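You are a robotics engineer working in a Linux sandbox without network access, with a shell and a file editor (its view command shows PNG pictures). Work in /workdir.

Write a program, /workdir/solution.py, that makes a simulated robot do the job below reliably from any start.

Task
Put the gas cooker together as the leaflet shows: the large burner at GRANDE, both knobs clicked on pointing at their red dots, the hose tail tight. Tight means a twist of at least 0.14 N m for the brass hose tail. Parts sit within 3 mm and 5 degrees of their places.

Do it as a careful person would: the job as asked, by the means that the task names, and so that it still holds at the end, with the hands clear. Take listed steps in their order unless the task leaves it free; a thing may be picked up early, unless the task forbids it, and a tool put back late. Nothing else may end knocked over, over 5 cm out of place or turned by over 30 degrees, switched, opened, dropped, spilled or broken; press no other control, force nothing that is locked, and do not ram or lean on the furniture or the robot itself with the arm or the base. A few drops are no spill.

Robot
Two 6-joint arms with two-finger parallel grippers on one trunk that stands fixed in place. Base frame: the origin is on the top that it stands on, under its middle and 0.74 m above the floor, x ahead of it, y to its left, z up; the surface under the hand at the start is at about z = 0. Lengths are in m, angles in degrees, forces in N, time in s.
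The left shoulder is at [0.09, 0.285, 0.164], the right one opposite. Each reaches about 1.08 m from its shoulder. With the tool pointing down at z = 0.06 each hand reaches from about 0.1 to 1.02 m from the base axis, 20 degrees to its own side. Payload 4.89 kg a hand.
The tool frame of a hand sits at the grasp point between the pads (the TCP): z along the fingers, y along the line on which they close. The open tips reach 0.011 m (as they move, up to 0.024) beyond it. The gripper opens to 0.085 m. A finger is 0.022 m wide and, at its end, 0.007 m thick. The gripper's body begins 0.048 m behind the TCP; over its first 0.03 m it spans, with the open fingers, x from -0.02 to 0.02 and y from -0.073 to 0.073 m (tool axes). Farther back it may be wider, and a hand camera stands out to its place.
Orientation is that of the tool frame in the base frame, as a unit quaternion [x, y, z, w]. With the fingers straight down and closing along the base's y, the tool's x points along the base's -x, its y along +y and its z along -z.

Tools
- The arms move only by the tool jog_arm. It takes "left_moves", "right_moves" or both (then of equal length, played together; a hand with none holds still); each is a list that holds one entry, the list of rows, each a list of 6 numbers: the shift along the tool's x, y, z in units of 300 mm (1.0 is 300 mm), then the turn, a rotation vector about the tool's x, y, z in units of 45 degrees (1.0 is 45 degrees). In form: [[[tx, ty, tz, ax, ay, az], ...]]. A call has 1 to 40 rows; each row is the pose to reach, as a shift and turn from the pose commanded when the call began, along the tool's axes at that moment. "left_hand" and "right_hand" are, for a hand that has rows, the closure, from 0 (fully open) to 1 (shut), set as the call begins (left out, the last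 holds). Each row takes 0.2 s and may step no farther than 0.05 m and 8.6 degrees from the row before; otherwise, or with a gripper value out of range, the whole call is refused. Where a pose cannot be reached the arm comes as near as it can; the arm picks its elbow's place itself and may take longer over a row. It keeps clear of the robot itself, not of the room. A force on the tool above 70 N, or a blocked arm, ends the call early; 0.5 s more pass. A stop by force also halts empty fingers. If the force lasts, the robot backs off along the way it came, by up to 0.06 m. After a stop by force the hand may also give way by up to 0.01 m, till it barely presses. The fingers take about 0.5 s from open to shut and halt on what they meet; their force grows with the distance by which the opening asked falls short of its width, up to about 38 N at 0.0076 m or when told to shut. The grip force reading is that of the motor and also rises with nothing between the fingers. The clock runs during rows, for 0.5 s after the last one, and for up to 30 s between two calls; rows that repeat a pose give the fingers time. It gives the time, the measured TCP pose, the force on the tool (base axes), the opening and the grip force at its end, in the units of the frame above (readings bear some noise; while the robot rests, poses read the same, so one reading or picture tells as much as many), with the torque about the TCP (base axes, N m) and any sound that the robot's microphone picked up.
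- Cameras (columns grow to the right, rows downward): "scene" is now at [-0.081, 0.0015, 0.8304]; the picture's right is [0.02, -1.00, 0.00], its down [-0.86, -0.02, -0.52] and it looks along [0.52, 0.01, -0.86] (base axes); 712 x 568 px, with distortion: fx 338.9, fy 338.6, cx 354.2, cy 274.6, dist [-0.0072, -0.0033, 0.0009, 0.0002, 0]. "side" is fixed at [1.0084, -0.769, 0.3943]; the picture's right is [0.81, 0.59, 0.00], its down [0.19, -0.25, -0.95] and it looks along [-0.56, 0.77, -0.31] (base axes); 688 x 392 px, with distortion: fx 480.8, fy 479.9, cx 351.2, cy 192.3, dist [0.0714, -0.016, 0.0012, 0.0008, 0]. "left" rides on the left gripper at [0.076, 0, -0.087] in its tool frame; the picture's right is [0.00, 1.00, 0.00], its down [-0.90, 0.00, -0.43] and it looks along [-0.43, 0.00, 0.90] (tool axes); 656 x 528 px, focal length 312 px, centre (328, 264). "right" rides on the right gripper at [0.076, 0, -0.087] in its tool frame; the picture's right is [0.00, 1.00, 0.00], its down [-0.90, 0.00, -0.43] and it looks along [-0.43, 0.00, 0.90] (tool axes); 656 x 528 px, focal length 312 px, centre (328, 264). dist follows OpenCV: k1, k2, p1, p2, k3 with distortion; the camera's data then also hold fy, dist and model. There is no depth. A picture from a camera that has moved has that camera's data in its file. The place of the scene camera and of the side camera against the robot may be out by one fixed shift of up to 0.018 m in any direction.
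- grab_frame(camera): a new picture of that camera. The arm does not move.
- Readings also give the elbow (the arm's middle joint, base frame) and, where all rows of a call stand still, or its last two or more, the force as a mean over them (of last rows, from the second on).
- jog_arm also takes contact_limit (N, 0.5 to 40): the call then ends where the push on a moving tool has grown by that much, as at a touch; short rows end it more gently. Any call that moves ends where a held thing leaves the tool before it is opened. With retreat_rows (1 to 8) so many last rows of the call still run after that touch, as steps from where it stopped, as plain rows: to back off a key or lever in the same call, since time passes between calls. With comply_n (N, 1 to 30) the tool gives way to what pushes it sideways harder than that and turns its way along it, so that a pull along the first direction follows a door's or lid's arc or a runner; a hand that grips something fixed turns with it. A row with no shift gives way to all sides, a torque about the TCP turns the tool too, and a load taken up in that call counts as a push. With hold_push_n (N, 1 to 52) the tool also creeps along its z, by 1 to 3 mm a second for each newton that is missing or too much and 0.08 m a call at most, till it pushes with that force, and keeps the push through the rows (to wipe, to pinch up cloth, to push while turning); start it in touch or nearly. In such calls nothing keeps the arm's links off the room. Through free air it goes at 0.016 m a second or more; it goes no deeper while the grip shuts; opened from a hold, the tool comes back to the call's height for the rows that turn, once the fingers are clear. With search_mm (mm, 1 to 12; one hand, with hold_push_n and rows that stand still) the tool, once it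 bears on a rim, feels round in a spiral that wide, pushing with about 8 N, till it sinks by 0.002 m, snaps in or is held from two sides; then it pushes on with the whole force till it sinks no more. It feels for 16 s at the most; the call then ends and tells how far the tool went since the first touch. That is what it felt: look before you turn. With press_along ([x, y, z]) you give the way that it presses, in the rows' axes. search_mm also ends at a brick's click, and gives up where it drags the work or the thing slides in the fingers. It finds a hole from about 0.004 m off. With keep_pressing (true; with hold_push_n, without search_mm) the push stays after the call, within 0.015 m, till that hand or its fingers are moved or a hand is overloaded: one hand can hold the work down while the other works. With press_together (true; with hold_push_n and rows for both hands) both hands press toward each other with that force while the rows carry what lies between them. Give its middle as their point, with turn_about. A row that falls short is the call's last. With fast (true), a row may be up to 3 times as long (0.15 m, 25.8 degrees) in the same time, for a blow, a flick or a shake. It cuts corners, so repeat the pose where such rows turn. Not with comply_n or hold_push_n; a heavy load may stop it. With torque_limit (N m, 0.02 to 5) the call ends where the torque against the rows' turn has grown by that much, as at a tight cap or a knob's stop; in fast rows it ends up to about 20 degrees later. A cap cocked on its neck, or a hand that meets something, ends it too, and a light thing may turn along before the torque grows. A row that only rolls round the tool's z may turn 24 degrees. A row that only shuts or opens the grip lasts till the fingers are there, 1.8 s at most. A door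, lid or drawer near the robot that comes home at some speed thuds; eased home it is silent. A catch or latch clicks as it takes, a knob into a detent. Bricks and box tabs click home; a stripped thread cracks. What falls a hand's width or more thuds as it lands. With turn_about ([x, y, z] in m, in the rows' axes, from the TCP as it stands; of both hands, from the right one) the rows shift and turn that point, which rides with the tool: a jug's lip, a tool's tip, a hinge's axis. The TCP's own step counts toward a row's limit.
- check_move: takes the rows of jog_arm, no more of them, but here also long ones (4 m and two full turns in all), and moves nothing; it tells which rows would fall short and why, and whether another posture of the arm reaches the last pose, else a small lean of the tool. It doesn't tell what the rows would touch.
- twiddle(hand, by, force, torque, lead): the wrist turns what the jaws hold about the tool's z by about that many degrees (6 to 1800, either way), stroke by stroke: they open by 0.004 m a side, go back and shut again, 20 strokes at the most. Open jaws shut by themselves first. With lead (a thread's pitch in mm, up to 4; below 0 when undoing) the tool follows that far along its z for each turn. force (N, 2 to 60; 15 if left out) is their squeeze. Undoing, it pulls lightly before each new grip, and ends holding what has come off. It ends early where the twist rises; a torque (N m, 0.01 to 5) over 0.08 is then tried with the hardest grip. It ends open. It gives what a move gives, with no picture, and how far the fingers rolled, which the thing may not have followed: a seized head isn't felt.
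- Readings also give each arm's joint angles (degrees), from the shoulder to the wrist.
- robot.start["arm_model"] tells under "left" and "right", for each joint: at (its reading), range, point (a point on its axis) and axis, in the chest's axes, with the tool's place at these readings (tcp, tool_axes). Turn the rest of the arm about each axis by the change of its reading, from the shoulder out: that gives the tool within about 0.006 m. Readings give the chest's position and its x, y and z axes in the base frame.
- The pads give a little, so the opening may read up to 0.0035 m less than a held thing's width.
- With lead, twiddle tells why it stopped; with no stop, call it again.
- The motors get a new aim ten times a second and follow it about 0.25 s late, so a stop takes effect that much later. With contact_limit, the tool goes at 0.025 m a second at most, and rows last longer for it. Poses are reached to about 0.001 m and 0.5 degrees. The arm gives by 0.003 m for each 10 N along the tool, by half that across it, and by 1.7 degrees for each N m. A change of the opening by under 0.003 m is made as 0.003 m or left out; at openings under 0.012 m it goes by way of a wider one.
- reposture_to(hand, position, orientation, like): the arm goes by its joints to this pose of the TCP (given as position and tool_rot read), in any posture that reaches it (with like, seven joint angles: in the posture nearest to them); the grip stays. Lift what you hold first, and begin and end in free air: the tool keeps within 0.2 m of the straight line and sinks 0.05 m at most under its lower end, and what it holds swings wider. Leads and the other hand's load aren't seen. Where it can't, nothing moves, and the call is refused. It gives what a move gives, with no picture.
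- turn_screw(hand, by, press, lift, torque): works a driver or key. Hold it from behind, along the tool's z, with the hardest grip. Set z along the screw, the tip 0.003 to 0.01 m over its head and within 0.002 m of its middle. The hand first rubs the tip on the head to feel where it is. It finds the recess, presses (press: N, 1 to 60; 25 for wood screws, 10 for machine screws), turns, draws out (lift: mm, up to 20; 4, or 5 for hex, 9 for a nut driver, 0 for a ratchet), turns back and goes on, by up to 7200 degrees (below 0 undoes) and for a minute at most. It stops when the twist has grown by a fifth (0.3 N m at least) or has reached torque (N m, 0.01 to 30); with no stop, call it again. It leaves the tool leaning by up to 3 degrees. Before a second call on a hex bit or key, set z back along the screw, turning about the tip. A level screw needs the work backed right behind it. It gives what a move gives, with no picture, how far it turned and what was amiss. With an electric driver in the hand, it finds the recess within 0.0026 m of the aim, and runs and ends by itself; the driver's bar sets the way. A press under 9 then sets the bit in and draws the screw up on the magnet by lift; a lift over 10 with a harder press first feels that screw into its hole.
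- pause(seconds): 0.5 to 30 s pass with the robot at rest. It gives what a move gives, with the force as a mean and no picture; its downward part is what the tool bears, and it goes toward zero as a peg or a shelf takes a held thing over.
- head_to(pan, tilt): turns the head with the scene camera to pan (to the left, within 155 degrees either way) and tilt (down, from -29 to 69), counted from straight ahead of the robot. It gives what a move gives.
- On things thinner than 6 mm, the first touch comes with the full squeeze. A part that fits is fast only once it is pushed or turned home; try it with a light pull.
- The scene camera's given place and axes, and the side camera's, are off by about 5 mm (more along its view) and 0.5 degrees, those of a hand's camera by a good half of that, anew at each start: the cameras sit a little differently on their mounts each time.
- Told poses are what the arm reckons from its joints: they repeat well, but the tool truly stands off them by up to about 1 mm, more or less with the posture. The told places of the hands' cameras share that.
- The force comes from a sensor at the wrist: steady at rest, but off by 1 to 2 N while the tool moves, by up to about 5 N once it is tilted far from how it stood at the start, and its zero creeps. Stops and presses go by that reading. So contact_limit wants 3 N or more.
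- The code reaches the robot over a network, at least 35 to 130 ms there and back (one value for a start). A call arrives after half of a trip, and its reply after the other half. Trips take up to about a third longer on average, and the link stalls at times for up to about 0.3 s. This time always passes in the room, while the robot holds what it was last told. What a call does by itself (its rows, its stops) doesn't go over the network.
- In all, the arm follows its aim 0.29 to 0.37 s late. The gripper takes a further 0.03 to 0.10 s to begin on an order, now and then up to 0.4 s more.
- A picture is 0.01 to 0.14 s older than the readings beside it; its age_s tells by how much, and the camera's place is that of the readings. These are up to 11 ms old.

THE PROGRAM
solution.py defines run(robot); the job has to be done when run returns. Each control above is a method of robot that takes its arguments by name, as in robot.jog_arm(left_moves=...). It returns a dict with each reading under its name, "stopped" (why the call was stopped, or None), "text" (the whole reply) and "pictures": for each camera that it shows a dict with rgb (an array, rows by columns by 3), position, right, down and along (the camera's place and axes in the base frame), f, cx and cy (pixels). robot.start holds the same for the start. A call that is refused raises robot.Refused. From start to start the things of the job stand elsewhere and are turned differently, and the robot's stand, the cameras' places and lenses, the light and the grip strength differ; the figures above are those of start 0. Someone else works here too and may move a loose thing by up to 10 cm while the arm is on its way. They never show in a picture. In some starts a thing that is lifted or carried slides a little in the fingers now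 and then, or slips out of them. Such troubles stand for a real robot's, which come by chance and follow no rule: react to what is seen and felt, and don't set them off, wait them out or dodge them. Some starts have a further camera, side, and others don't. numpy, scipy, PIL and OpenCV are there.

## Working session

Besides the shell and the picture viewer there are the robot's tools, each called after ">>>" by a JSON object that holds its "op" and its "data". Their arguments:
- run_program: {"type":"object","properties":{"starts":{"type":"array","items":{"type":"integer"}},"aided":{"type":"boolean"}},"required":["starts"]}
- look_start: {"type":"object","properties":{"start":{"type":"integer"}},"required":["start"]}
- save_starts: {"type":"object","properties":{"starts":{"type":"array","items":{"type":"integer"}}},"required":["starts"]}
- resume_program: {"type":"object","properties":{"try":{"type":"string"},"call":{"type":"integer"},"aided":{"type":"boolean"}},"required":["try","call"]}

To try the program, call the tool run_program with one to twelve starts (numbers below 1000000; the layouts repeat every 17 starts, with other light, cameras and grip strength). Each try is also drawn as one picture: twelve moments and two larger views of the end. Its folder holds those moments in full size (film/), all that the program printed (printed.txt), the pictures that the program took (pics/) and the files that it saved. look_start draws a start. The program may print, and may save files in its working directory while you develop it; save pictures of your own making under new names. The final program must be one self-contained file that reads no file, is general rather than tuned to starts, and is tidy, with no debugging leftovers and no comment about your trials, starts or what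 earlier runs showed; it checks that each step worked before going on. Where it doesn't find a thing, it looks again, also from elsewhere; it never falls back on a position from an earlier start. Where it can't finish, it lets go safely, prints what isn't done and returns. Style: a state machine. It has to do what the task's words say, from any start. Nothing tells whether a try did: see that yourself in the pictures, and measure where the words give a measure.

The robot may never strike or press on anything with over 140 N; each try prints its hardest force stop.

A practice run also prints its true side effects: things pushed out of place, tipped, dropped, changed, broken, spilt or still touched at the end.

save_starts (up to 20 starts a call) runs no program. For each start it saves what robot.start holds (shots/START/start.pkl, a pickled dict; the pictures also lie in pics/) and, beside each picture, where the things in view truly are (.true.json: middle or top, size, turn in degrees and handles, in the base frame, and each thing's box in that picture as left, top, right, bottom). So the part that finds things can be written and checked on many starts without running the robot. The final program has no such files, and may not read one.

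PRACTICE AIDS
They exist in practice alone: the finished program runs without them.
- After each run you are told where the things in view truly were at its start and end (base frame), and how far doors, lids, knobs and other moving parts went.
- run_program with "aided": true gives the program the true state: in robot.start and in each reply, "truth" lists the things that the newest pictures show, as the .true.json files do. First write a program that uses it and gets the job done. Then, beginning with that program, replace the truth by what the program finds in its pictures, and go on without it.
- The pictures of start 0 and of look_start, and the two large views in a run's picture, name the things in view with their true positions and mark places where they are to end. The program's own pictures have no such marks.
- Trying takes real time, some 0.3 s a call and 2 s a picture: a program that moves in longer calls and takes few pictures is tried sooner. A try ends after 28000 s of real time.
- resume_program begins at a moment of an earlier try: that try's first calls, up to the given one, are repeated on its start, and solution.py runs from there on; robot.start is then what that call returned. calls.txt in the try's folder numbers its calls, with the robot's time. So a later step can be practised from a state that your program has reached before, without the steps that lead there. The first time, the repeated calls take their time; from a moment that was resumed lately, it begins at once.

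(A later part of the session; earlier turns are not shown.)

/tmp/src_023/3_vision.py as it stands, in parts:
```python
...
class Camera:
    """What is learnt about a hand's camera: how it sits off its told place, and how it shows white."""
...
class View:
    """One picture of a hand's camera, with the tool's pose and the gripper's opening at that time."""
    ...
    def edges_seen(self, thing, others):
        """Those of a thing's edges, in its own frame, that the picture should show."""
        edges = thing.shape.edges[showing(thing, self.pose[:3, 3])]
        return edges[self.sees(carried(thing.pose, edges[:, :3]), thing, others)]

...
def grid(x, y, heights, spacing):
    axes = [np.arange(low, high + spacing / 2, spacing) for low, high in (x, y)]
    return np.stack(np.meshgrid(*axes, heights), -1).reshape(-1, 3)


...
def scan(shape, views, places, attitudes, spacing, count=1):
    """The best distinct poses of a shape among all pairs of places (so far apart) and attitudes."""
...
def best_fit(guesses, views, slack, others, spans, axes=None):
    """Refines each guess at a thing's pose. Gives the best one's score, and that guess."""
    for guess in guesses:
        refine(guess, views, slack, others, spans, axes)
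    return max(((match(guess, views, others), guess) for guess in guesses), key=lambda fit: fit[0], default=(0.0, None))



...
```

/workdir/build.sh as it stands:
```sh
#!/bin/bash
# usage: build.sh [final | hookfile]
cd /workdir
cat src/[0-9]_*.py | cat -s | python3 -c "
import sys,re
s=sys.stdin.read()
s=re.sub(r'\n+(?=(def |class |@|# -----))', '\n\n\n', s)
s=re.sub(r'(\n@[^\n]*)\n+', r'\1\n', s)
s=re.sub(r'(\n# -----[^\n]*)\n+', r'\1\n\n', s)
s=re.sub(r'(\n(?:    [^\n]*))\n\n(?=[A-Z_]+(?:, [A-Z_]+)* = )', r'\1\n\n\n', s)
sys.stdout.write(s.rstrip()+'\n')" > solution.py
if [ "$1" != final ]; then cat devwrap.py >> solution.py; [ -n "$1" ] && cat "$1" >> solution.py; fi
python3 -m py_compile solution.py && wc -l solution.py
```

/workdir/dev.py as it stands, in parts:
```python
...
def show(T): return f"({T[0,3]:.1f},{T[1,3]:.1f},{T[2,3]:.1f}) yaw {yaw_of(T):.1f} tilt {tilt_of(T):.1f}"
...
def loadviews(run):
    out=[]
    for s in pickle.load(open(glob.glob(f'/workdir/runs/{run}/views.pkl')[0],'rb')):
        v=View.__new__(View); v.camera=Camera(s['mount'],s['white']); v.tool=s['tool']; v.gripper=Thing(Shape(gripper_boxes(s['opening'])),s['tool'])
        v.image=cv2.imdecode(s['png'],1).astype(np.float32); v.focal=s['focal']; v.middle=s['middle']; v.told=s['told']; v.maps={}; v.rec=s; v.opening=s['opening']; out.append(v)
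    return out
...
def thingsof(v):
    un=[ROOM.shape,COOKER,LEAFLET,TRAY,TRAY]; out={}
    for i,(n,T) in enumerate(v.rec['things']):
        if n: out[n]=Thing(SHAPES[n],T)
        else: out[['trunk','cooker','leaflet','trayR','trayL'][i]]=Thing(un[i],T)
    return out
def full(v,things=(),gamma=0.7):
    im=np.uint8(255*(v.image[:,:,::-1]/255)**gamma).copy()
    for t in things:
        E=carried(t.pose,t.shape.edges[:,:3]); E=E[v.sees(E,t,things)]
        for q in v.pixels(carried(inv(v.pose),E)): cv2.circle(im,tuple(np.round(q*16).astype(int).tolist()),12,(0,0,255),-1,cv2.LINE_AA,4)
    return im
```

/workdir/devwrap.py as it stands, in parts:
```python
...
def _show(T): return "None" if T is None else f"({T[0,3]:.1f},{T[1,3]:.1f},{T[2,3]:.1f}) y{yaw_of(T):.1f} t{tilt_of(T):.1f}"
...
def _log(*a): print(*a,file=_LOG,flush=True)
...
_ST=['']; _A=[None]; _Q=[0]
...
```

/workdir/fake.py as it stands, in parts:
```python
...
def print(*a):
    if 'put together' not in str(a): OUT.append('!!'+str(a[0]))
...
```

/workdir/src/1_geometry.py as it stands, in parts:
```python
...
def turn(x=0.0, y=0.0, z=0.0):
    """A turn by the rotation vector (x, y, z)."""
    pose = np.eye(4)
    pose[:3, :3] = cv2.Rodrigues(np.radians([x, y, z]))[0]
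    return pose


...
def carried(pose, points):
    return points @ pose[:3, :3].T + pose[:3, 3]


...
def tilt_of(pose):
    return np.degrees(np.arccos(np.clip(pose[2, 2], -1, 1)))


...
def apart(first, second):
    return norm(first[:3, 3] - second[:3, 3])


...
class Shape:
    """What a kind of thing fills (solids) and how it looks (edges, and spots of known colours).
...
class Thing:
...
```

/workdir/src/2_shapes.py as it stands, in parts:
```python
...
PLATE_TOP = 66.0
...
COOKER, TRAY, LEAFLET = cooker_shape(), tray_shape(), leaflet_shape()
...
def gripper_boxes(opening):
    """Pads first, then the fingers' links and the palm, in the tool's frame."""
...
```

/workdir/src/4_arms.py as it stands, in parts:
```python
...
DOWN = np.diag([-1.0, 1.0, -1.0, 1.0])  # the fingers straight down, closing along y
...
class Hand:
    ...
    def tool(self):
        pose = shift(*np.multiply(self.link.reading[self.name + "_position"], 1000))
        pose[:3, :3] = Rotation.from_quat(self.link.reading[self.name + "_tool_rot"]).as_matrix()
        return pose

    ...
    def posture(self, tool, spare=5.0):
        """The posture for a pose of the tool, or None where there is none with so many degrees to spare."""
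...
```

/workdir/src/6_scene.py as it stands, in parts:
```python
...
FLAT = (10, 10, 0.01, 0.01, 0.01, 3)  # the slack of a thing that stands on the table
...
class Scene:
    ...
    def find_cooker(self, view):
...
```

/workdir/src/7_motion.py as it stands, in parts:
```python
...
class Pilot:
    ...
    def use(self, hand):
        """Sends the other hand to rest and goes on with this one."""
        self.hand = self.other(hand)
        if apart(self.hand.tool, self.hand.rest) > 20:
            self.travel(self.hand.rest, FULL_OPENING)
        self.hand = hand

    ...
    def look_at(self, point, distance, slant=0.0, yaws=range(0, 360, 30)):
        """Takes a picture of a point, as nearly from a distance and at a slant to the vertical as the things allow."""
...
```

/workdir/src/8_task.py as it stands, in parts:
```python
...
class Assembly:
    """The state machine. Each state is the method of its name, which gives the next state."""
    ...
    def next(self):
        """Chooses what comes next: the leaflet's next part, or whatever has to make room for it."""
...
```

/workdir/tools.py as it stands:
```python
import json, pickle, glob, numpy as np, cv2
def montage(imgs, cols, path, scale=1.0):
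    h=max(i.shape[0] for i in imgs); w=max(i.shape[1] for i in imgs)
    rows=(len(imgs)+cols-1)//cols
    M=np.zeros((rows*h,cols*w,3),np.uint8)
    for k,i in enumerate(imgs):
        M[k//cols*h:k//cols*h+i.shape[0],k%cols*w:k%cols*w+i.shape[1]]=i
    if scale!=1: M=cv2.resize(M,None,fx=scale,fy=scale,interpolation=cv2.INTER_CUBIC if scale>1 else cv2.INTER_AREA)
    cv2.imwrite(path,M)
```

View /workdir/view/a.png

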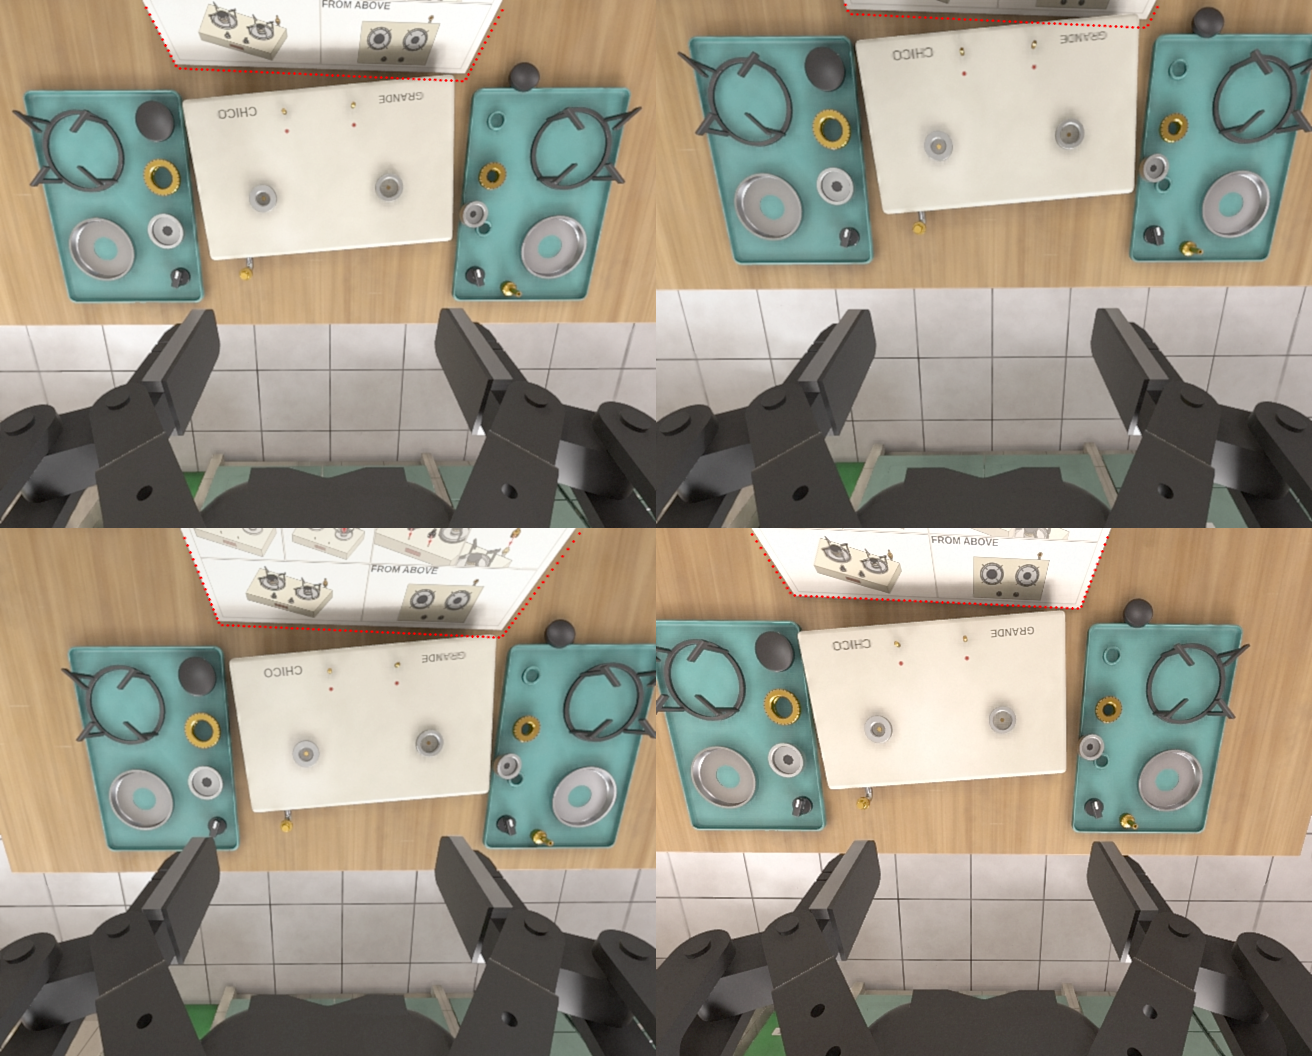

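```bash
cd /workdir && cat > t34.py <<'EOF'
from dev import *
import sys,os
cases=[]
for d in sorted(glob.glob('/workdir/runs/02[1245]_start*')):
    if not os.path.exists(d+'/views.pkl'): continue
    V=loadviews(os.path.basename(d))
    for i,v in enumerate(V):
        if v.tool[2,3]>400 and abs(v.tool[1,3])<110 and tilt_of(v.tool@DOWN)<14 and v.rec['state'].split()[0] in('SURVEY','SLIDE'):
            later=[w for w in V[i+1:] if w.rec['state'].split()[0] not in('SURVEY',)]
            if not later: continue
            th=thingsof(later[0]); 
            if v.camera.white is None: v.camera.white=next(w.camera.white for w in V if w.rec['hand']==v.rec['hand'] and w.camera.white is not None)
            cases.append((os.path.basename(d),i,v,th['leaflet'].pose,th['cooker'].pose))
pickle.dump([(a,b,c.rec,c.camera.white,d,e) for a,b,c,d,e in cases],open('leaf.pkl','wb')); print(len(cases))
EOF
python3 t34.py; cat > t35.py <<'EOF'
from dev import *
import sys
def mk(s,white):
    v=View.__new__(View); v.camera=Camera(s['mount'],white); v.tool=s['tool']; v.gripper=Thing(Shape(gripper_boxes(s['opening'])),s['tool'])
    v.image=cv2.imdecode(s['png'],1).astype(np.float32); v.focal=s['focal']; v.middle=s['middle']; v.told=s['told']; v.maps={}; return v
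C=pickle.load(open('leaf.pkl','rb')); turns=[turn(z=yaw) for yaw in range(-36,37,3)]; P=grid((160,420),(-220,220),[0],6)
if __name__=='__main__':
  for count in map(int,sys.argv[1:]):
    S=[]; t=time.time()
    for name,i,s,white,L,K in C:
        v=mk(s,white); g=[Thing(LEAFLET,p) for p in scan(LEAFLET,[v],P,turns,6,count)]
        sc,b=best_fit(g,[v],FLAT,[Thing(COOKER,K)],(8,5,3)); S.append(sc)
        if sc<0.55 or apart(b.pose,L)>12: print('  ',name,i,s['state'][:6],round(sc,2),show(b.pose),'|',show(L),round(best_fit([Thing(LEAFLET,L)],[v],FLAT,[Thing(COOKER,K)],(8,5,3))[0],2))
    print(count,np.percentile(S,[0,5,25,50]),(time.time()-t)/len(C))
EOF
(python3 t35.py 1 > /tmp/a.txt & python3 t35.py 12 > /tmp/b.txt; wait); cat /tmp/a.txt /tmp/b.txt; sed -n 1,18p src/3_vision.py
```

```text
85
   021_start30 0 SURVEY 0.96 (284.9,-32.4,-0.0) yaw -3.2 tilt 0.0 | (283.7,-14.6,-0.4) yaw -3.3 tilt 0.1 0.61
   021_start30 6 SURVEY 0.96 (285.0,-29.9,-0.0) yaw -3.2 tilt 0.0 | (283.7,-14.6,-0.4) yaw -3.3 tilt 0.1 0.96
   021_start31 0 SURVEY 0.97 (269.8,-72.1,0.0) yaw -2.2 tilt 0.0 | (270.7,-1.5,-0.2) yaw -2.5 tilt 0.1 0.46
   021_start31 6 SURVEY 0.94 (270.3,-74.1,-0.0) yaw -2.1 tilt 0.0 | (270.7,-1.5,-0.2) yaw -2.5 tilt 0.1 0.49
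   021_start4008 0 SURVEY 0.61 (276.1,-25.4,0.0) yaw 0.7 tilt 0.0 | (285.0,-4.0,0.0) yaw -2.9 tilt 0.0 0.46
   021_start4008 6 SURVEY 0.94 (283.5,-37.9,-0.0) yaw -2.8 tilt 0.0 | (285.0,-4.0,0.0) yaw -2.9 tilt 0.0 0.52
   022_start31 0 SURVEY 0.97 (269.9,-71.8,0.0) yaw -2.2 tilt 0.0 | (271.3,-9.3,-1.6) yaw -2.6 tilt 0.6 0.47
   022_start31 6 SURVEY 0.93 (270.4,-74.1,-0.0) yaw -2.1 tilt 0.0 | (271.3,-9.3,-1.6) yaw -2.6 tilt 0.6 0.51
   022_start4008 0 SURVEY 0.6 (277.7,-27.3,0.0) yaw -0.2 tilt 0.0 | (284.4,-3.6,-0.5) yaw -2.9 tilt 0.2 0.47
   022_start4008 6 SURVEY 0.94 (283.4,-37.5,-0.0) yaw -2.7 tilt 0.0 | (284.4,-3.6,-0.5) yaw -2.9 tilt 0.2 0.51
   022_start5003 0 SURVEY 0.87 (277.5,-36.7,-0.0) yaw -0.7 tilt 0.0 | (286.6,-8.8,-0.0) yaw -0.5 tilt 0.0 0.58
   022_start5003 6 SURVEY 0.97 (283.8,-28.0,0.0) yaw -1.2 tilt 0.0 | (286.6,-8.8,-0.0) yaw -0.5 tilt 0.0 0.97
   022_start6009 0 SURVEY 0.99 (270.7,-40.8,0.0) yaw -1.9 tilt 0.0 | (276.5,-13.0,0.1) yaw -1.8 tilt 0.0 0.56
   022_start6009 6 SURVEY 0.94 (270.9,-41.0,0.0) yaw -1.6 tilt 0.0 | (276.5,-13.0,0.1) yaw -1.8 tilt 0.0 0.59
   024_start1005 0 SURVEY 0.98 (266.8,78.3,0.0) yaw 5.4 tilt 0.0 | (269.6,12.0,-0.4) yaw 5.3 tilt 0.2 0.47
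   024_start1005 6 SURVEY 0.98 (271.2,80.3,0.0) yaw 4.9 tilt 0.0 | (269.6,12.0,-0.4) yaw 5.3 tilt 0.2 0.46
   024_start4008 0 SURVEY 0.58 (278.3,-28.2,0.0) yaw -0.7 tilt 0.0 | (284.6,-5.1,0.0) yaw -2.9 tilt 0.0 0.47
   024_start4008 6 SURVEY 0.94 (283.4,-37.5,-0.0) yaw -2.7 tilt 0.0 | (284.6,-5.1,0.0) yaw -2.9 tilt 0.0 0.54
   025_start104 0 SURVEY 0.96 (267.4,83.3,0.0) yaw 5.2 tilt 0.0 | (271.1,10.6,-0.1) yaw 5.5 tilt 0.0 0.47
   025_start104 6 SURVEY 0.94 (276.7,82.5,-0.0) yaw 5.3 tilt 0.0 | (271.1,10.6,-0.1) yaw 5.5 tilt 0.0 0.29
   025_start105 0 SURVEY 0.24 (324.8,-29.1,-0.0) yaw 11.2 tilt 0.0 | (292.1,-9.2,-1.0) yaw -2.4 tilt 0.3 0.42
   025_start105 1 SURVEY 0.04 (396.7,-45.7,-0.0) yaw 16.1 tilt 0.0 | (292.1,-9.2,-1.0) yaw -2.4 tilt 0.3 0.42
   025_start105 2 SURVEY 0.18 (314.1,-39.7,0.0) yaw 4.9 tilt 0.0 | (292.1,-9.2,-1.0) yaw -2.4 tilt 0.3 0.33
   025_start105 3 SURVEY 0.42 (258.1,-25.7,-0.0) yaw -0.2 tilt 0.0 | (292.1,-9.2,-1.0) yaw -2.4 tilt 0.3 0.36
   025_start105 9 SURVEY 0.8 (293.2,-40.1,-0.0) yaw -2.3 tilt 0.0 | (292.1,-9.2,-1.0) yaw -2.4 tilt 0.3 0.45
   025_start107 0 SURVEY 0.98 (284.1,-27.1,-0.0) yaw -0.7 tilt 0.0 | (285.3,-5.6,-0.4) yaw -0.9 tilt 0.1 0.6
   025_start107 6 SURVEY 0.93 (277.2,-24.0,0.0) yaw -1.1 tilt 0.0 | (285.3,-5.6,-0.4) yaw -0.9 tilt 0.1 0.91
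   025_start109 0 SURVEY 0.93 (275.4,-37.9,-0.0) yaw 2.3 tilt 0.0 | (272.7,0.5,-1.1) yaw 2.5 tilt 0.3 0.54
   025_start109 6 SURVEY 0.98 (272.1,-41.8,0.0) yaw 2.6 tilt 0.0 | (272.7,0.5,-1.1) yaw 2.5 tilt 0.3 0.53
   025_start110 0 SURVEY 0.89 (264.9,-37.0,0.0) yaw -2.3 tilt 0.0 | (278.3,-41.3,0.0) yaw -1.6 tilt 0.0 0.9
1 [0.04 0.58 0.87 0.96] 0.3232020742752973
   021_start30 0 SURVEY 0.96 (284.9,-32.4,-0.0) yaw -3.2 tilt 0.0 | (283.7,-14.6,-0.4) yaw -3.3 tilt 0.1 0.61
   021_start30 6 SURVEY 0.96 (285.0,-29.9,-0.0) yaw -3.2 tilt 0.0 | (283.7,-14.6,-0.4) yaw -3.3 tilt 0.1 0.96
   021_start31 0 SURVEY 0.97 (269.8,-72.1,0.0) yaw -2.2 tilt 0.0 | (270.7,-1.5,-0.2) yaw -2.5 tilt 0.1 0.46
   021_start31 6 SURVEY 0.94 (270.3,-74.1,-0.0) yaw -2.1 tilt 0.0 | (270.7,-1.5,-0.2) yaw -2.5 tilt 0.1 0.49
   021_start4008 0 SURVEY 0.83 (283.3,-34.0,-0.0) yaw -3.0 tilt 0.0 | (285.0,-4.0,0.0) yaw -2.9 tilt 0.0 0.46
   021_start4008 6 SURVEY 0.94 (283.5,-37.9,-0.0) yaw -2.8 tilt 0.0 | (285.0,-4.0,0.0) yaw -2.9 tilt 0.0 0.52
   021_start4008 14 SLIDE  0.94 (284.8,-2.9,0.0) yaw -2.8 tilt 0.0 | (275.1,7.1,0.0) yaw 0.5 tilt 0.0 0.56
   022_start31 0 SURVEY 0.97 (269.9,-71.8,0.0) yaw -2.2 tilt 0.0 | (271.3,-9.3,-1.6) yaw -2.6 tilt 0.6 0.47
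   022_start31 6 SURVEY 0.93 (270.4,-74.1,-0.0) yaw -2.1 tilt 0.0 | (271.3,-9.3,-1.6) yaw -2.6 tilt 0.6 0.51
   022_start4008 0 SURVEY 0.6 (277.7,-27.3,0.0) yaw -0.2 tilt 0.0 | (284.4,-3.6,-0.5) yaw -2.9 tilt 0.2 0.47
   022_start4008 6 SURVEY 0.94 (283.4,-37.5,-0.0) yaw -2.7 tilt 0.0 | (284.4,-3.6,-0.5) yaw -2.9 tilt 0.2 0.51
   022_start5003 0 SURVEY 0.87 (277.5,-36.7,-0.0) yaw -0.7 tilt 0.0 | (286.6,-8.8,-0.0) yaw -0.5 tilt 0.0 0.58
   022_start5003 6 SURVEY 0.97 (283.8,-28.0,0.0) yaw -1.2 tilt 0.0 | (286.6,-8.8,-0.0) yaw -0.5 tilt 0.0 0.97
   022_start6009 0 SURVEY 0.99 (270.7,-40.8,0.0) yaw -1.9 tilt 0.0 | (276.5,-13.0,0.1) yaw -1.8 tilt 0.0 0.56
   022_start6009 6 SURVEY 0.94 (270.9,-41.0,0.0) yaw -1.6 tilt 0.0 | (276.5,-13.0,0.1) yaw -1.8 tilt 0.0 0.59
   024_start1005 0 SURVEY 0.98 (266.8,78.3,0.0) yaw 5.4 tilt 0.0 | (269.6,12.0,-0.4) yaw 5.3 tilt 0.2 0.47
   024_start1005 6 SURVEY 0.98 (271.2,80.3,0.0) yaw 4.9 tilt 0.0 | (269.6,12.0,-0.4) yaw 5.3 tilt 0.2 0.46
   024_start4008 0 SURVEY 0.58 (278.3,-28.2,0.0) yaw -0.7 tilt 0.0 | (284.6,-5.1,0.0) yaw -2.9 tilt 0.0 0.47
   024_start4008 6 SURVEY 0.94 (283.4,-37.5,-0.0) yaw -2.7 tilt 0.0 | (284.6,-5.1,0.0) yaw -2.9 tilt 0.0 0.54
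   025_start104 0 SURVEY 0.96 (267.4,83.3,0.0) yaw 5.2 tilt 0.0 | (271.1,10.6,-0.1) yaw 5.5 tilt 0.0 0.47
   025_start104 6 SURVEY 0.94 (276.7,82.5,-0.0) yaw 5.3 tilt 0.0 | (271.1,10.6,-0.1) yaw 5.5 tilt 0.0 0.29
   025_start105 0 SURVEY 0.81 (285.4,-41.3,0.0) yaw -1.6 tilt 0.0 | (292.1,-9.2,-1.0) yaw -2.4 tilt 0.3 0.42
   025_start105 1 SURVEY 0.11 (299.5,-37.1,0.0) yaw 4.9 tilt 0.0 | (292.1,-9.2,-1.0) yaw -2.4 tilt 0.3 0.42
   025_start105 2 SURVEY 0.84 (285.4,-41.3,0.0) yaw -1.6 tilt 0.0 | (292.1,-9.2,-1.0) yaw -2.4 tilt 0.3 0.33
   025_start105 3 SURVEY 0.73 (285.7,-41.7,0.0) yaw -1.6 tilt 0.0 | (292.1,-9.2,-1.0) yaw -2.4 tilt 0.3 0.36
   025_start105 9 SURVEY 0.8 (293.2,-40.1,-0.0) yaw -2.3 tilt 0.0 | (292.1,-9.2,-1.0) yaw -2.4 tilt 0.3 0.45
   025_start107 0 SURVEY 0.98 (284.1,-27.1,-0.0) yaw -0.7 tilt 0.0 | (285.3,-5.6,-0.4) yaw -0.9 tilt 0.1 0.6
   025_start107 6 SURVEY 0.93 (277.2,-24.0,0.0) yaw -1.1 tilt 0.0 | (285.3,-5.6,-0.4) yaw -0.9 tilt 0.1 0.91
   025_start109 0 SURVEY 0.93 (275.4,-37.9,-0.0) yaw 2.3 tilt 0.0 | (272.7,0.5,-1.1) yaw 2.5 tilt 0.3 0.54
   025_start109 6 SURVEY 0.98 (272.1,-41.7,0.0) yaw 2.6 tilt 0.0 | (272.7,0.5,-1.1) yaw 2.5 tilt 0.3 0.53
   025_start110 0 SURVEY 0.89 (264.9,-37.0,0.0) yaw -2.3 tilt 0.0 | (278.3,-41.3,0.0) yaw -1.6 tilt 0.0 0.9
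12 [0.11 0.76 0.87 0.96] 0.8581892125746783

# ---------------------------------------------------------------- seeing

# Lower and upper limits of a colour's log brightness, log red / green and log blue / green,
# all against the white of the cooker.
COLOURS = {
    "white": ((-0.7, -0.12, -0.18), (0.6, 0.12, 0.22)),
    "bright": ((-0.8, -0.15, -0.2), (0.6, 0.15, 0.3)),
    "steel": ((-1.1, -0.12, -0.05), (0.4, 0.14, 0.3)),
    "black": ((-4.0, -0.7, -0.1), (-1.1, 0.25, 0.4)),
    "brass": ((-1.8, -0.1, -3.0), (0.2, 0.5, -0.7)),
    "teal": ((-1.8, -2.0, -0.1), (0.1, -0.3, 0.4)),
}
COLOUR_SOFTNESS = (0.3, 0.1, 0.15)
FEWEST_EDGES = 40
SIGHT_STEPS = np.geomspace(1.2, 330, 56)
```

```bash
cd /workdir && cat > hook_leaf.py <<'EOF'
def run(robot):
    a=_A[0]=Assembly(robot); p=a.pilot; _ST[0]='LEAF'
    for h in p.hands.values():
        p.use(h)
        v=p.look_at(np.array([450,30*h.side,PLATE_TOP]),450,yaws=[0]); a.scene.find_cooker(v)
        for pt,d,s in (((250,0,130),400,-13),((280,30*h.side,130),420,-13),((240,0,130),400,0),((250,0,130),420,-26)):
            try: p.look_at(np.array(pt,float),d,s,yaws=[0]); _log('   ',_show(h.tool),h.posture(h.tool))
            except Trouble as t: _log('T',t)
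    pickle.dump(_SH,open('views.pkl','wb'))
EOF
./build.sh hook_leaf.py
```

```text
1979 solution.py
```

>>> {"op": "run_program", "data": {"starts": [105,4008,104]}}

```text
start 105: the program ran to its end; ended at 25 s after 22 calls; force stops 0; side effects: none; picture: runs/026_start105/film.png
truly, at the start (base frame, m): gas cooker body middle [0.457, -0.033, 0.04], turned -85.0 degrees; steel drip dish middle [0.557, -0.4, 0.01], turned 90.0 degrees; large burner head middle [0.525, -0.285, 0.017], turned 90.0 degrees; large brass flame ring middle [0.443, -0.285, 0.012], turned 90.0 degrees; large black burner cap middle [0.363, -0.285, 0.012], turned 90.0 degrees; black pan support middle [0.405, -0.404, 0.031], turned 90.0 degrees; steel drip dish middle [0.557, 0.34, 0.01], turned 90.0 degrees; small burner head middle [0.501, 0.199, 0.016], turned -8.0 degrees; small brass flame ring middle [0.443, 0.225, 0.012], turned 90.0 degrees; small black burner cap middle [0.306, 0.255, 0.009], turned -87.0 degrees; black pan support middle [0.405, 0.344, 0.031], turned 90.0 degrees; black cooker knob middle [0.605, -0.28, 0.015], turned 70.0 degrees; black cooker knob middle [0.605, 0.22, 0.015], turned 110.0 degrees; brass hose tail middle [0.627, 0.278, 0.023], turned 90.0 degrees; small burner tray middle [0.485, 0.3, 0.007], turned 90.0 degrees; large burner tray middle [0.485, -0.36, 0.007], turned 90.0 degrees
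truly, at the end (base frame, m): gas cooker body middle [0.457, -0.033, 0.04], turned -85.0 degrees; steel drip dish middle [0.557, -0.4, 0.01], turned 90.0 degrees; large burner head middle [0.525, -0.285, 0.017], turned 90.0 degrees; large brass flame ring middle [0.443, -0.285, 0.012], turned 90.0 degrees; large black burner cap middle [0.363, -0.285, 0.012], turned 90.0 degrees; black pan support middle [0.405, -0.404, 0.031], turned 90.0 degrees; steel drip dish middle [0.557, 0.34, 0.01], turned 90.0 degrees; small burner head middle [0.501, 0.199, 0.016], turned -8.0 degrees; small brass flame ring middle [0.443, 0.225, 0.012], turned 90.0 degrees; small black burner cap middle [0.306, 0.255, 0.009], turned -87.0 degrees; black pan support middle [0.405, 0.344, 0.031], turned 90.0 degrees; black cooker knob middle [0.605, -0.28, 0.015], turned 70.0 degrees; black cooker knob middle [0.605, 0.22, 0.015], turned 110.0 degrees; brass hose tail middle [0.627, 0.278, 0.023], turned 90.0 degrees; gas cooker leaflet middle [0.195, -0.036, 0.133], turned 88.0 degrees

start 4008: the program ran to its end; ended at 27 s after 22 calls; force stops 0; side effects: none; picture: runs/026_start4008/film.png
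truly, at the start (base frame, m): gas cooker body middle [0.446, 0.033, 0.04], turned 92.0 degrees; steel drip dish middle [0.57, -0.347, 0.01], turned 86.0 degrees; large burner head middle [0.545, -0.23, 0.017], turned 86.0 degrees; large brass flame ring middle [0.464, -0.225, 0.012], turned 86.0 degrees; large black burner cap middle [0.384, -0.22, 0.012], turned 86.0 degrees; black pan support middle [0.418, -0.341, 0.031], turned 86.0 degrees; steel drip dish middle [0.557, 0.39, 0.01], turned 90.0 degrees; small burner head middle [0.525, 0.275, 0.017], turned 90.0 degrees; small brass flame ring middle [0.443, 0.275, 0.012], turned 90.0 degrees; small black burner cap middle [0.337, 0.265, 0.013], turned 170.0 degrees; black pan support middle [0.405, 0.394, 0.031], turned 90.0 degrees; black cooker knob middle [0.626, -0.23, 0.015], turned 66.0 degrees; black cooker knob middle [0.605, 0.27, 0.015], turned 110.0 degrees; brass hose tail middle [0.627, 0.328, 0.023], turned 90.0 degrees; small burner tray middle [0.485, 0.35, 0.007], turned 90.0 degrees; large burner tray middle [0.501, -0.303, 0.007], turned 86.0 degrees
truly, at the end (base frame, m): gas cooker body middle [0.446, 0.033, 0.04], turned 92.0 degrees; steel drip dish middle [0.57, -0.347, 0.01], turned 86.0 degrees; large burner head middle [0.545, -0.23, 0.017], turned 86.0 degrees; large brass flame ring middle [0.464, -0.225, 0.012], turned 86.0 degrees; large black burner cap middle [0.384, -0.22, 0.012], turned 86.0 degrees; black pan support middle [0.418, -0.341, 0.031], turned 86.0 degrees; steel drip dish middle [0.557, 0.39, 0.01], turned 90.0 degrees; small burner head middle [0.525, 0.275, 0.017], turned 90.0 degrees; small brass flame ring middle [0.443, 0.275, 0.012], turned 90.0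 degrees; small black burner cap middle [0.337, 0.265, 0.013], turned 170.0 degrees; black pan support middle [0.405, 0.394, 0.031], turned 90.0 degrees; black cooker knob middle [0.626, -0.23, 0.015], turned 66.0 degrees; black cooker knob middle [0.605, 0.27, 0.015], turned 110.0 degrees; brass hose tail middle [0.627, 0.328, 0.023], turned 90.0 degrees; gas cooker leaflet middle [0.189, -0.028, 0.133], turned 87.0 degrees

start 104: the program ran to its end; ended at 25 s after 22 calls; force stops 0; side effects: none; picture: runs/026_start104/film.png
truly, at the start (base frame, m): gas cooker body middle [0.468, -0.04, 0.04], turned 92.0 degrees; steel drip dish middle [0.569, -0.417, 0.01], turned 58.0 degrees; large burner head middle [0.525, -0.285, 0.017], turned 90.0 degrees; large brass flame ring middle [0.443, -0.285, 0.012], turned 90.0 degrees; large black burner cap middle [0.363, -0.285, 0.012], turned 90.0 degrees; black pan support middle [0.405, -0.404, 0.031], turned 90.0 degrees; steel drip dish middle [0.557, 0.34, 0.01], turned 90.0 degrees; small burner head middle [0.545, 0.234, 0.016], turned -155.0 degrees; small brass flame ring middle [0.42, 0.246, 0.012], turned -171.0 degrees; small black burner cap middle [0.334, 0.225, 0.013], turned -10.0 degrees; black pan support middle [0.405, 0.344, 0.031], turned 90.0 degrees; black cooker knob middle [0.605, -0.28, 0.015], turned 70.0 degrees; black cooker knob middle [0.605, 0.22, 0.015], turned 110.0 degrees; brass hose tail middle [0.627, 0.278, 0.023], turned 90.0 degrees; large burner tray middle [0.485, -0.36, 0.007], turned 90.0 degrees; small burner tray middle [0.485, 0.3, 0.007], turned 90.0 degrees
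truly, at the end (base frame, m): gas cooker body middle [0.468, -0.04, 0.04], turned 92.0 degrees; steel drip dish middle [0.569, -0.417, 0.01], turned 58.0 degrees; large burner head middle [0.525, -0.285, 0.017], turned 90.0 degrees; large brass flame ring middle [0.443, -0.285, 0.012], turned 90.0 degrees; large black burner cap middle [0.363, -0.285, 0.012], turned 90.0 degrees; black pan support middle [0.405, -0.404, 0.031], turned 90.0 degrees; steel drip dish middle [0.557, 0.34, 0.01], turned 90.0 degrees; small burner head middle [0.545, 0.234, 0.016], turned -155.0 degrees; small brass flame ring middle [0.42, 0.246, 0.012], turned -171.0 degrees; small black burner cap middle [0.334, 0.225, 0.013], turned -10.0 degrees; black pan support middle [0.405, 0.344, 0.031], turned 90.0 degrees; black cooker knob middle [0.605, -0.28, 0.015], turned 70.0 degrees; black cooker knob middle [0.605, 0.22, 0.015], turned 110.0 degrees; brass hose tail middle [0.627, 0.278, 0.023], turned 90.0 degrees; gas cooker leaflet middle [0.175, 0.073, 0.133], turned 95.0 degrees
```

```bash
cd /workdir && grep -v "#\|fit" runs/026_start105/log.txt; cat > t36.py <<'EOF'
from dev import *
rows=[]
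for r in ('026_start105','026_start4008'):
    V=loadviews(r); rows.append(np.hstack([cv2.resize(full(v),None,fx=.55,fy=.55,interpolation=cv2.INTER_AREA) for v in V[1:5]]))
cv2.imwrite('view/a.png',np.vstack(rows))
turns=[turn(z=yaw) for yaw in range(-36,37,3)]; P=grid((160,420),(-220,220),[0],6)
for r in ('026_start105','026_start4008','026_start104'):
    V=loadviews(r); K=thingsof(V[1])['cooker']
    for i,v in enumerate(V):
        if v.camera.white is None: continue
        for count in (1,6):
            g=[Thing(LEAFLET,p) for p in scan(LEAFLET,[v],P,turns,6,count)]
            sc,b=best_fit(g,[v],FLAT,[K],(8,5,3)); print(r[9:] if count==1 else '',i,round(sc,2),show(b.pose)[:-9],len(v.edges_seen(b,[K])),end=' | ')
        print()
EOF
python3 t36.py
```

```text
    (373.9,-0.4,409.8) y0.6 t156.1 [ 32.4  13.3  63.7  20.6  12.4 -30. ]
    (408.5,-30.0,428.3) y-0.6 t156.0 [ 28.   14.8  58.8  21.4  11.1 -25.9]
    (297.8,0.3,430.5) y1.2 t168.9 [ 40.6   1.4  74.7   8.6   7.1 -40.1]
    (442.4,-0.3,392.6) y-0.7 t142.9 [ 26.9  28.   47.   33.9  16.1 -22. ]
    (374.2,-0.3,409.9) y0.5 t155.9 [ 32.3  13.4  63.6  20.7  12.7 -29.9]
    (408.4,30.5,428.9) y0.5 t155.9 [ 28.   14.8  58.6  21.5  11.1 -25.7]
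    (298.0,-0.2,429.6) y-1.2 t169.2 [ 40.7   1.3  75.    8.3   6.9 -40.2]
    (442.3,0.3,392.3) y-0.4 t142.8 [ 27.   28.1  46.7  34.1  15.9 -22.2]
105 1 0.88 (286.5,-40.5,0.0) yaw -1.5 151 |  1 0.88 (286.5,-40.5,0.0) yaw -1.5 151 | 
105 2 0.07 (323.2,-38.1,-0.0) yaw 5.6 127 |  2 0.86 (286.2,-40.8,0.0) yaw -1.6 124 | 
105 3 0.86 (287.6,-40.8,-0.0) yaw -1.6 180 |  3 0.86 (287.6,-40.8,-0.0) yaw -1.6 180 | 
105 4 0.85 (285.0,-40.5,0.0) yaw -1.5 182 |  4 0.85 (285.0,-40.5,0.0) yaw -1.5 182 | 
105 6 0.59 (290.3,-45.0,-0.0) yaw -3.8 160 |  6 0.59 (290.3,-45.0,-0.0) yaw -3.8 160 | 
105 7 0.84 (289.4,-41.6,-0.0) yaw -2.9 125 |  7 0.85 (289.5,-41.5,-0.0) yaw -2.8 125 | 
105 8 0.66 (292.6,-42.1,-0.0) yaw -2.3 180 |  8 0.66 (292.6,-42.1,-0.0) yaw -2.3 180 | 
105 9 0.5 (290.0,-45.2,-0.0) yaw -3.9 166 |  9 0.5 (290.0,-45.2,-0.0) yaw -3.9 166 | 
4008 1 0.8 (281.1,-34.2,-0.0) yaw -3.4 142 |  1 0.8 (281.1,-34.2,-0.0) yaw -3.4 142 | 
4008 2 0.89 (281.0,-33.3,-0.0) yaw -3.0 124 |  2 0.89 (281.0,-33.3,-0.0) yaw -3.0 124 | 
4008 3 0.45 (284.4,-36.5,-0.0) yaw -3.3 182 |  3 0.43 (284.6,-36.7,-0.0) yaw -3.3 182 | 
4008 4 0.74 (280.8,-34.2,-0.0) yaw -3.4 156 |  4 0.74 (280.8,-34.2,-0.0) yaw -3.4 156 | 
4008 6 0.83 (282.7,-36.0,-0.0) yaw -2.8 135 |  6 0.81 (283.0,-37.0,-0.0) yaw -3.1 137 | 
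4008 7 0.86 (282.8,-36.2,-0.0) yaw -2.7 123 |  7 0.86 (282.8,-36.2,-0.0) yaw -2.7 123 | 
4008 8 0.84 (284.3,-36.1,-0.0) yaw -2.8 182 |  8 0.84 (284.3,-36.1,-0.0) yaw -2.8 182 | 
4008 9 0.85 (282.4,-36.0,-0.0) yaw -2.9 155 |  9 0.85 (282.4,-36.0,-0.0) yaw -2.9 155 | 
104 1 0.94 (270.6,82.2,0.0) yaw 4.8 126 |  1 0.94 (270.6,82.2,0.0) yaw 4.8 126 | 
104 2 0.97 (270.1,82.7,0.0) yaw 4.9 121 |  2 0.97 (270.1,82.7,0.0) yaw 4.9 121 | 
104 3 0.88 (270.1,81.2,0.0) yaw 4.8 158 |  3 0.88 (270.1,81.2,0.0) yaw 4.8 158 | 
104 4 0.93 (269.6,81.6,0.0) yaw 4.4 140 |  4 0.93 (269.6,81.6,0.0) yaw 4.4 140 | 
104 6 0.88 (273.9,83.8,-0.0) yaw 6.0 134 |  6 0.88 (273.9,83.8,-0.0) yaw 6.0 134 | 
104 7 0.91 (274.7,82.8,-0.0) yaw 5.3 122 |  7 0.91 (274.7,82.8,-0.0) yaw 5.3 122 | 
104 8 0.94 (275.4,83.7,-0.0) yaw 5.8 158 |  8 0.94 (275.4,83.7,-0.0) yaw 5.8 158 | 
104 9 0.68 (273.2,84.5,-0.0) yaw 6.4 148 |  9 0.68 (273.2,84.5,-0.0) yaw 6.4 148 | 
```

View /workdir/view/a.png

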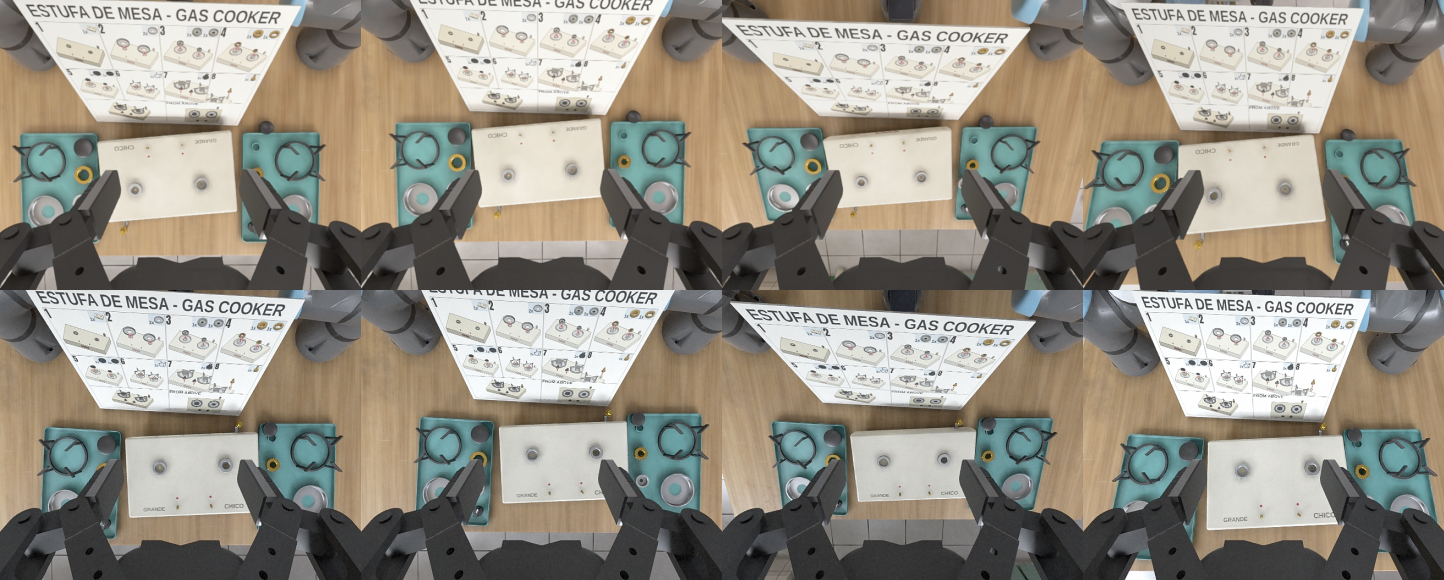

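```bash
cd /workdir && cat > t37.py <<'EOF'
from dev import *
turns=[turn(z=yaw) for yaw in range(-36,37,3)]; P=grid((160,420),(-220,220),[0],6)
for r in ('026_start105','026_start4008','026_start104'):
    V=loadviews(r); K=thingsof(V[1])['cooker']
    for i,v in enumerate(V):
        if i%5 not in(3,4): continue
        g=[Thing(LEAFLET,p) for p in scan(LEAFLET,[v],P,turns,6,6)]
        sc,b=best_fit(g,[v],FLAT,[K],(8,5,3)); T=b.pose
        s2,c=best_fit([Thing(LEAFLET,T)],[v],(5,5,3,0.5,0.5,2),[K],(5,3,1.5))
        print(r[9:],i,round(sc,2),show(T),round(s2,2),show(c.pose),carried(c.pose,np.array([-151,0,264.])).round(),carried(T,np.array([-151,0,264.])).round())
EOF
python3 t37.py; sed -n 179,245p runs/025_start110/log.txt | grep -v "jog" | cut -c1-170
```

```text
105 3 0.86 (287.6,-40.8,-0.0) yaw -1.6 tilt 0.0 0.91 (286.9,-40.6,-0.2) yaw -1.6 tilt 0.3 [137. -36. 264.] [137. -36. 264.]
105 4 0.85 (285.0,-40.5,0.0) yaw -1.5 tilt 0.0 0.86 (285.9,-40.7,1.7) yaw -1.5 tilt 0.3 [136. -36. 266.] [134. -37. 264.]
105 8 0.66 (292.6,-42.1,-0.0) yaw -2.3 tilt 0.0 0.94 (292.3,-39.9,-4.0) yaw -2.3 tilt 0.2 [140. -34. 259.] [142. -36. 264.]
105 9 0.5 (290.0,-45.2,-0.0) yaw -3.9 tilt 0.0 0.93 (288.9,-40.7,-6.0) yaw -2.3 tilt 0.2 [138. -34. 258.] [139. -35. 264.]
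4008 3 0.43 (284.6,-36.7,-0.0) yaw -3.3 tilt 0.0 0.97 (283.2,-32.5,-5.4) yaw -3.0 tilt 0.2 [133. -25. 259.] [134. -28. 264.]
4008 4 0.74 (280.8,-34.2,-0.0) yaw -3.4 tilt 0.0 0.93 (280.2,-33.1,-3.7) yaw -3.0 tilt 0.2 [130. -25. 261.] [130. -25. 264.]
4008 8 0.84 (284.3,-36.1,-0.0) yaw -2.8 tilt 0.0 0.92 (283.5,-35.7,-1.9) yaw -2.7 tilt 0.2 [133. -28. 262.] [133. -29. 264.]
4008 9 0.85 (282.4,-36.0,-0.0) yaw -2.9 tilt 0.0 0.87 (281.9,-35.5,-0.9) yaw -2.6 tilt 0.2 [132. -28. 264.] [132. -29. 264.]
104 3 0.88 (270.1,81.2,0.0) yaw 4.8 tilt 0.0 0.98 (270.0,83.4,3.4) yaw 5.2 tilt 0.0 [119.  70. 267.] [120.  69. 264.]
104 4 0.93 (269.6,81.6,0.0) yaw 4.4 tilt 0.0 0.98 (270.0,83.5,3.6) yaw 5.1 tilt 0.1 [120.  70. 268.] [119.  70. 264.]
104 8 0.94 (275.4,83.7,-0.0) yaw 5.8 tilt 0.0 0.98 (276.2,81.8,-1.8) yaw 5.3 tilt 0.4 [124.  68. 261.] [125.  69. 264.]
104 9 0.68 (273.2,84.5,-0.0) yaw 6.4 tilt 0.0 0.98 (272.9,82.0,-5.8) yaw 5.2 tilt 0.1 [122.  68. 258.] [123.  68. 264.]
SEEK the small burner cap cpu 64
   #106 look 42
   #108 look 43
   #110 look 44
      find_tumbled 0.0 None
   #112 look 45
   #114 look 46
   #116 look 47
      find_tumbled 0.0 None
   #118 look 48
   #120 look 49
   #122 look 50
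      find_tumbled 0.0 None
   #125 look 51
   #127 look 52
   #129 look 53
      find_tumbled 1.0 (435.5,-285.2,24.3) y100.7 t39.4
   #131 look 54
   #133 look 55
   #135 look 56
      find_tumbled 1.0 (438.8,-278.3,14.5) y-8.7 t37.5
NEXT the small burner cap cpu 149
SLIDE the large burner's drip dish cpu 150
   #145 look 57
     fit cooker 0.64 v1 (526.8,-24.6,0.0) y94.6 t0.0 moved [-0.5  1.2  0.   0.   0.   0.9]
     fit  0.98 v1 (276.4,-11.6,-0.0) y-2.0 t0.0 moved [ 2.2  4.5 -0.   0.  -0.   1. ]
NEXT the large burner's drip dish cpu 152
FIND the large burner's drip dish cpu 153
   #148 look 58
      sight 1.0 (556.6,-400.0,3.9) y-0.0 t1.2
     fit  0.77 v1 (524.7,-284.6,4.8) y-0.6 t0.6 moved [-0.   0.   0.8 -0.8  0.9 -0.6]
     fit  0.72 v1 (441.9,-283.9,3.1) y-0.0 t0.9 moved [-0.2  0.7  0.9  0.1 -0.1 -0. ]
     fit  0.07 v1 (439.8,-277.9,14.5) y-12.6 t36.3 moved [ 0.8  0.5 -0.5 -1.1  0.5 -4. ]
     fit  0.78 v1 (605.0,-279.8,3.1) y73.1 t1.2 moved [ 0.5 -0.1  0.4 -0.4  0.9  3.6]
NEXT the large burner's drip dish cpu 153
SEEK the small burner cap cpu 153
   #150 look 59
   #152 look 60
```

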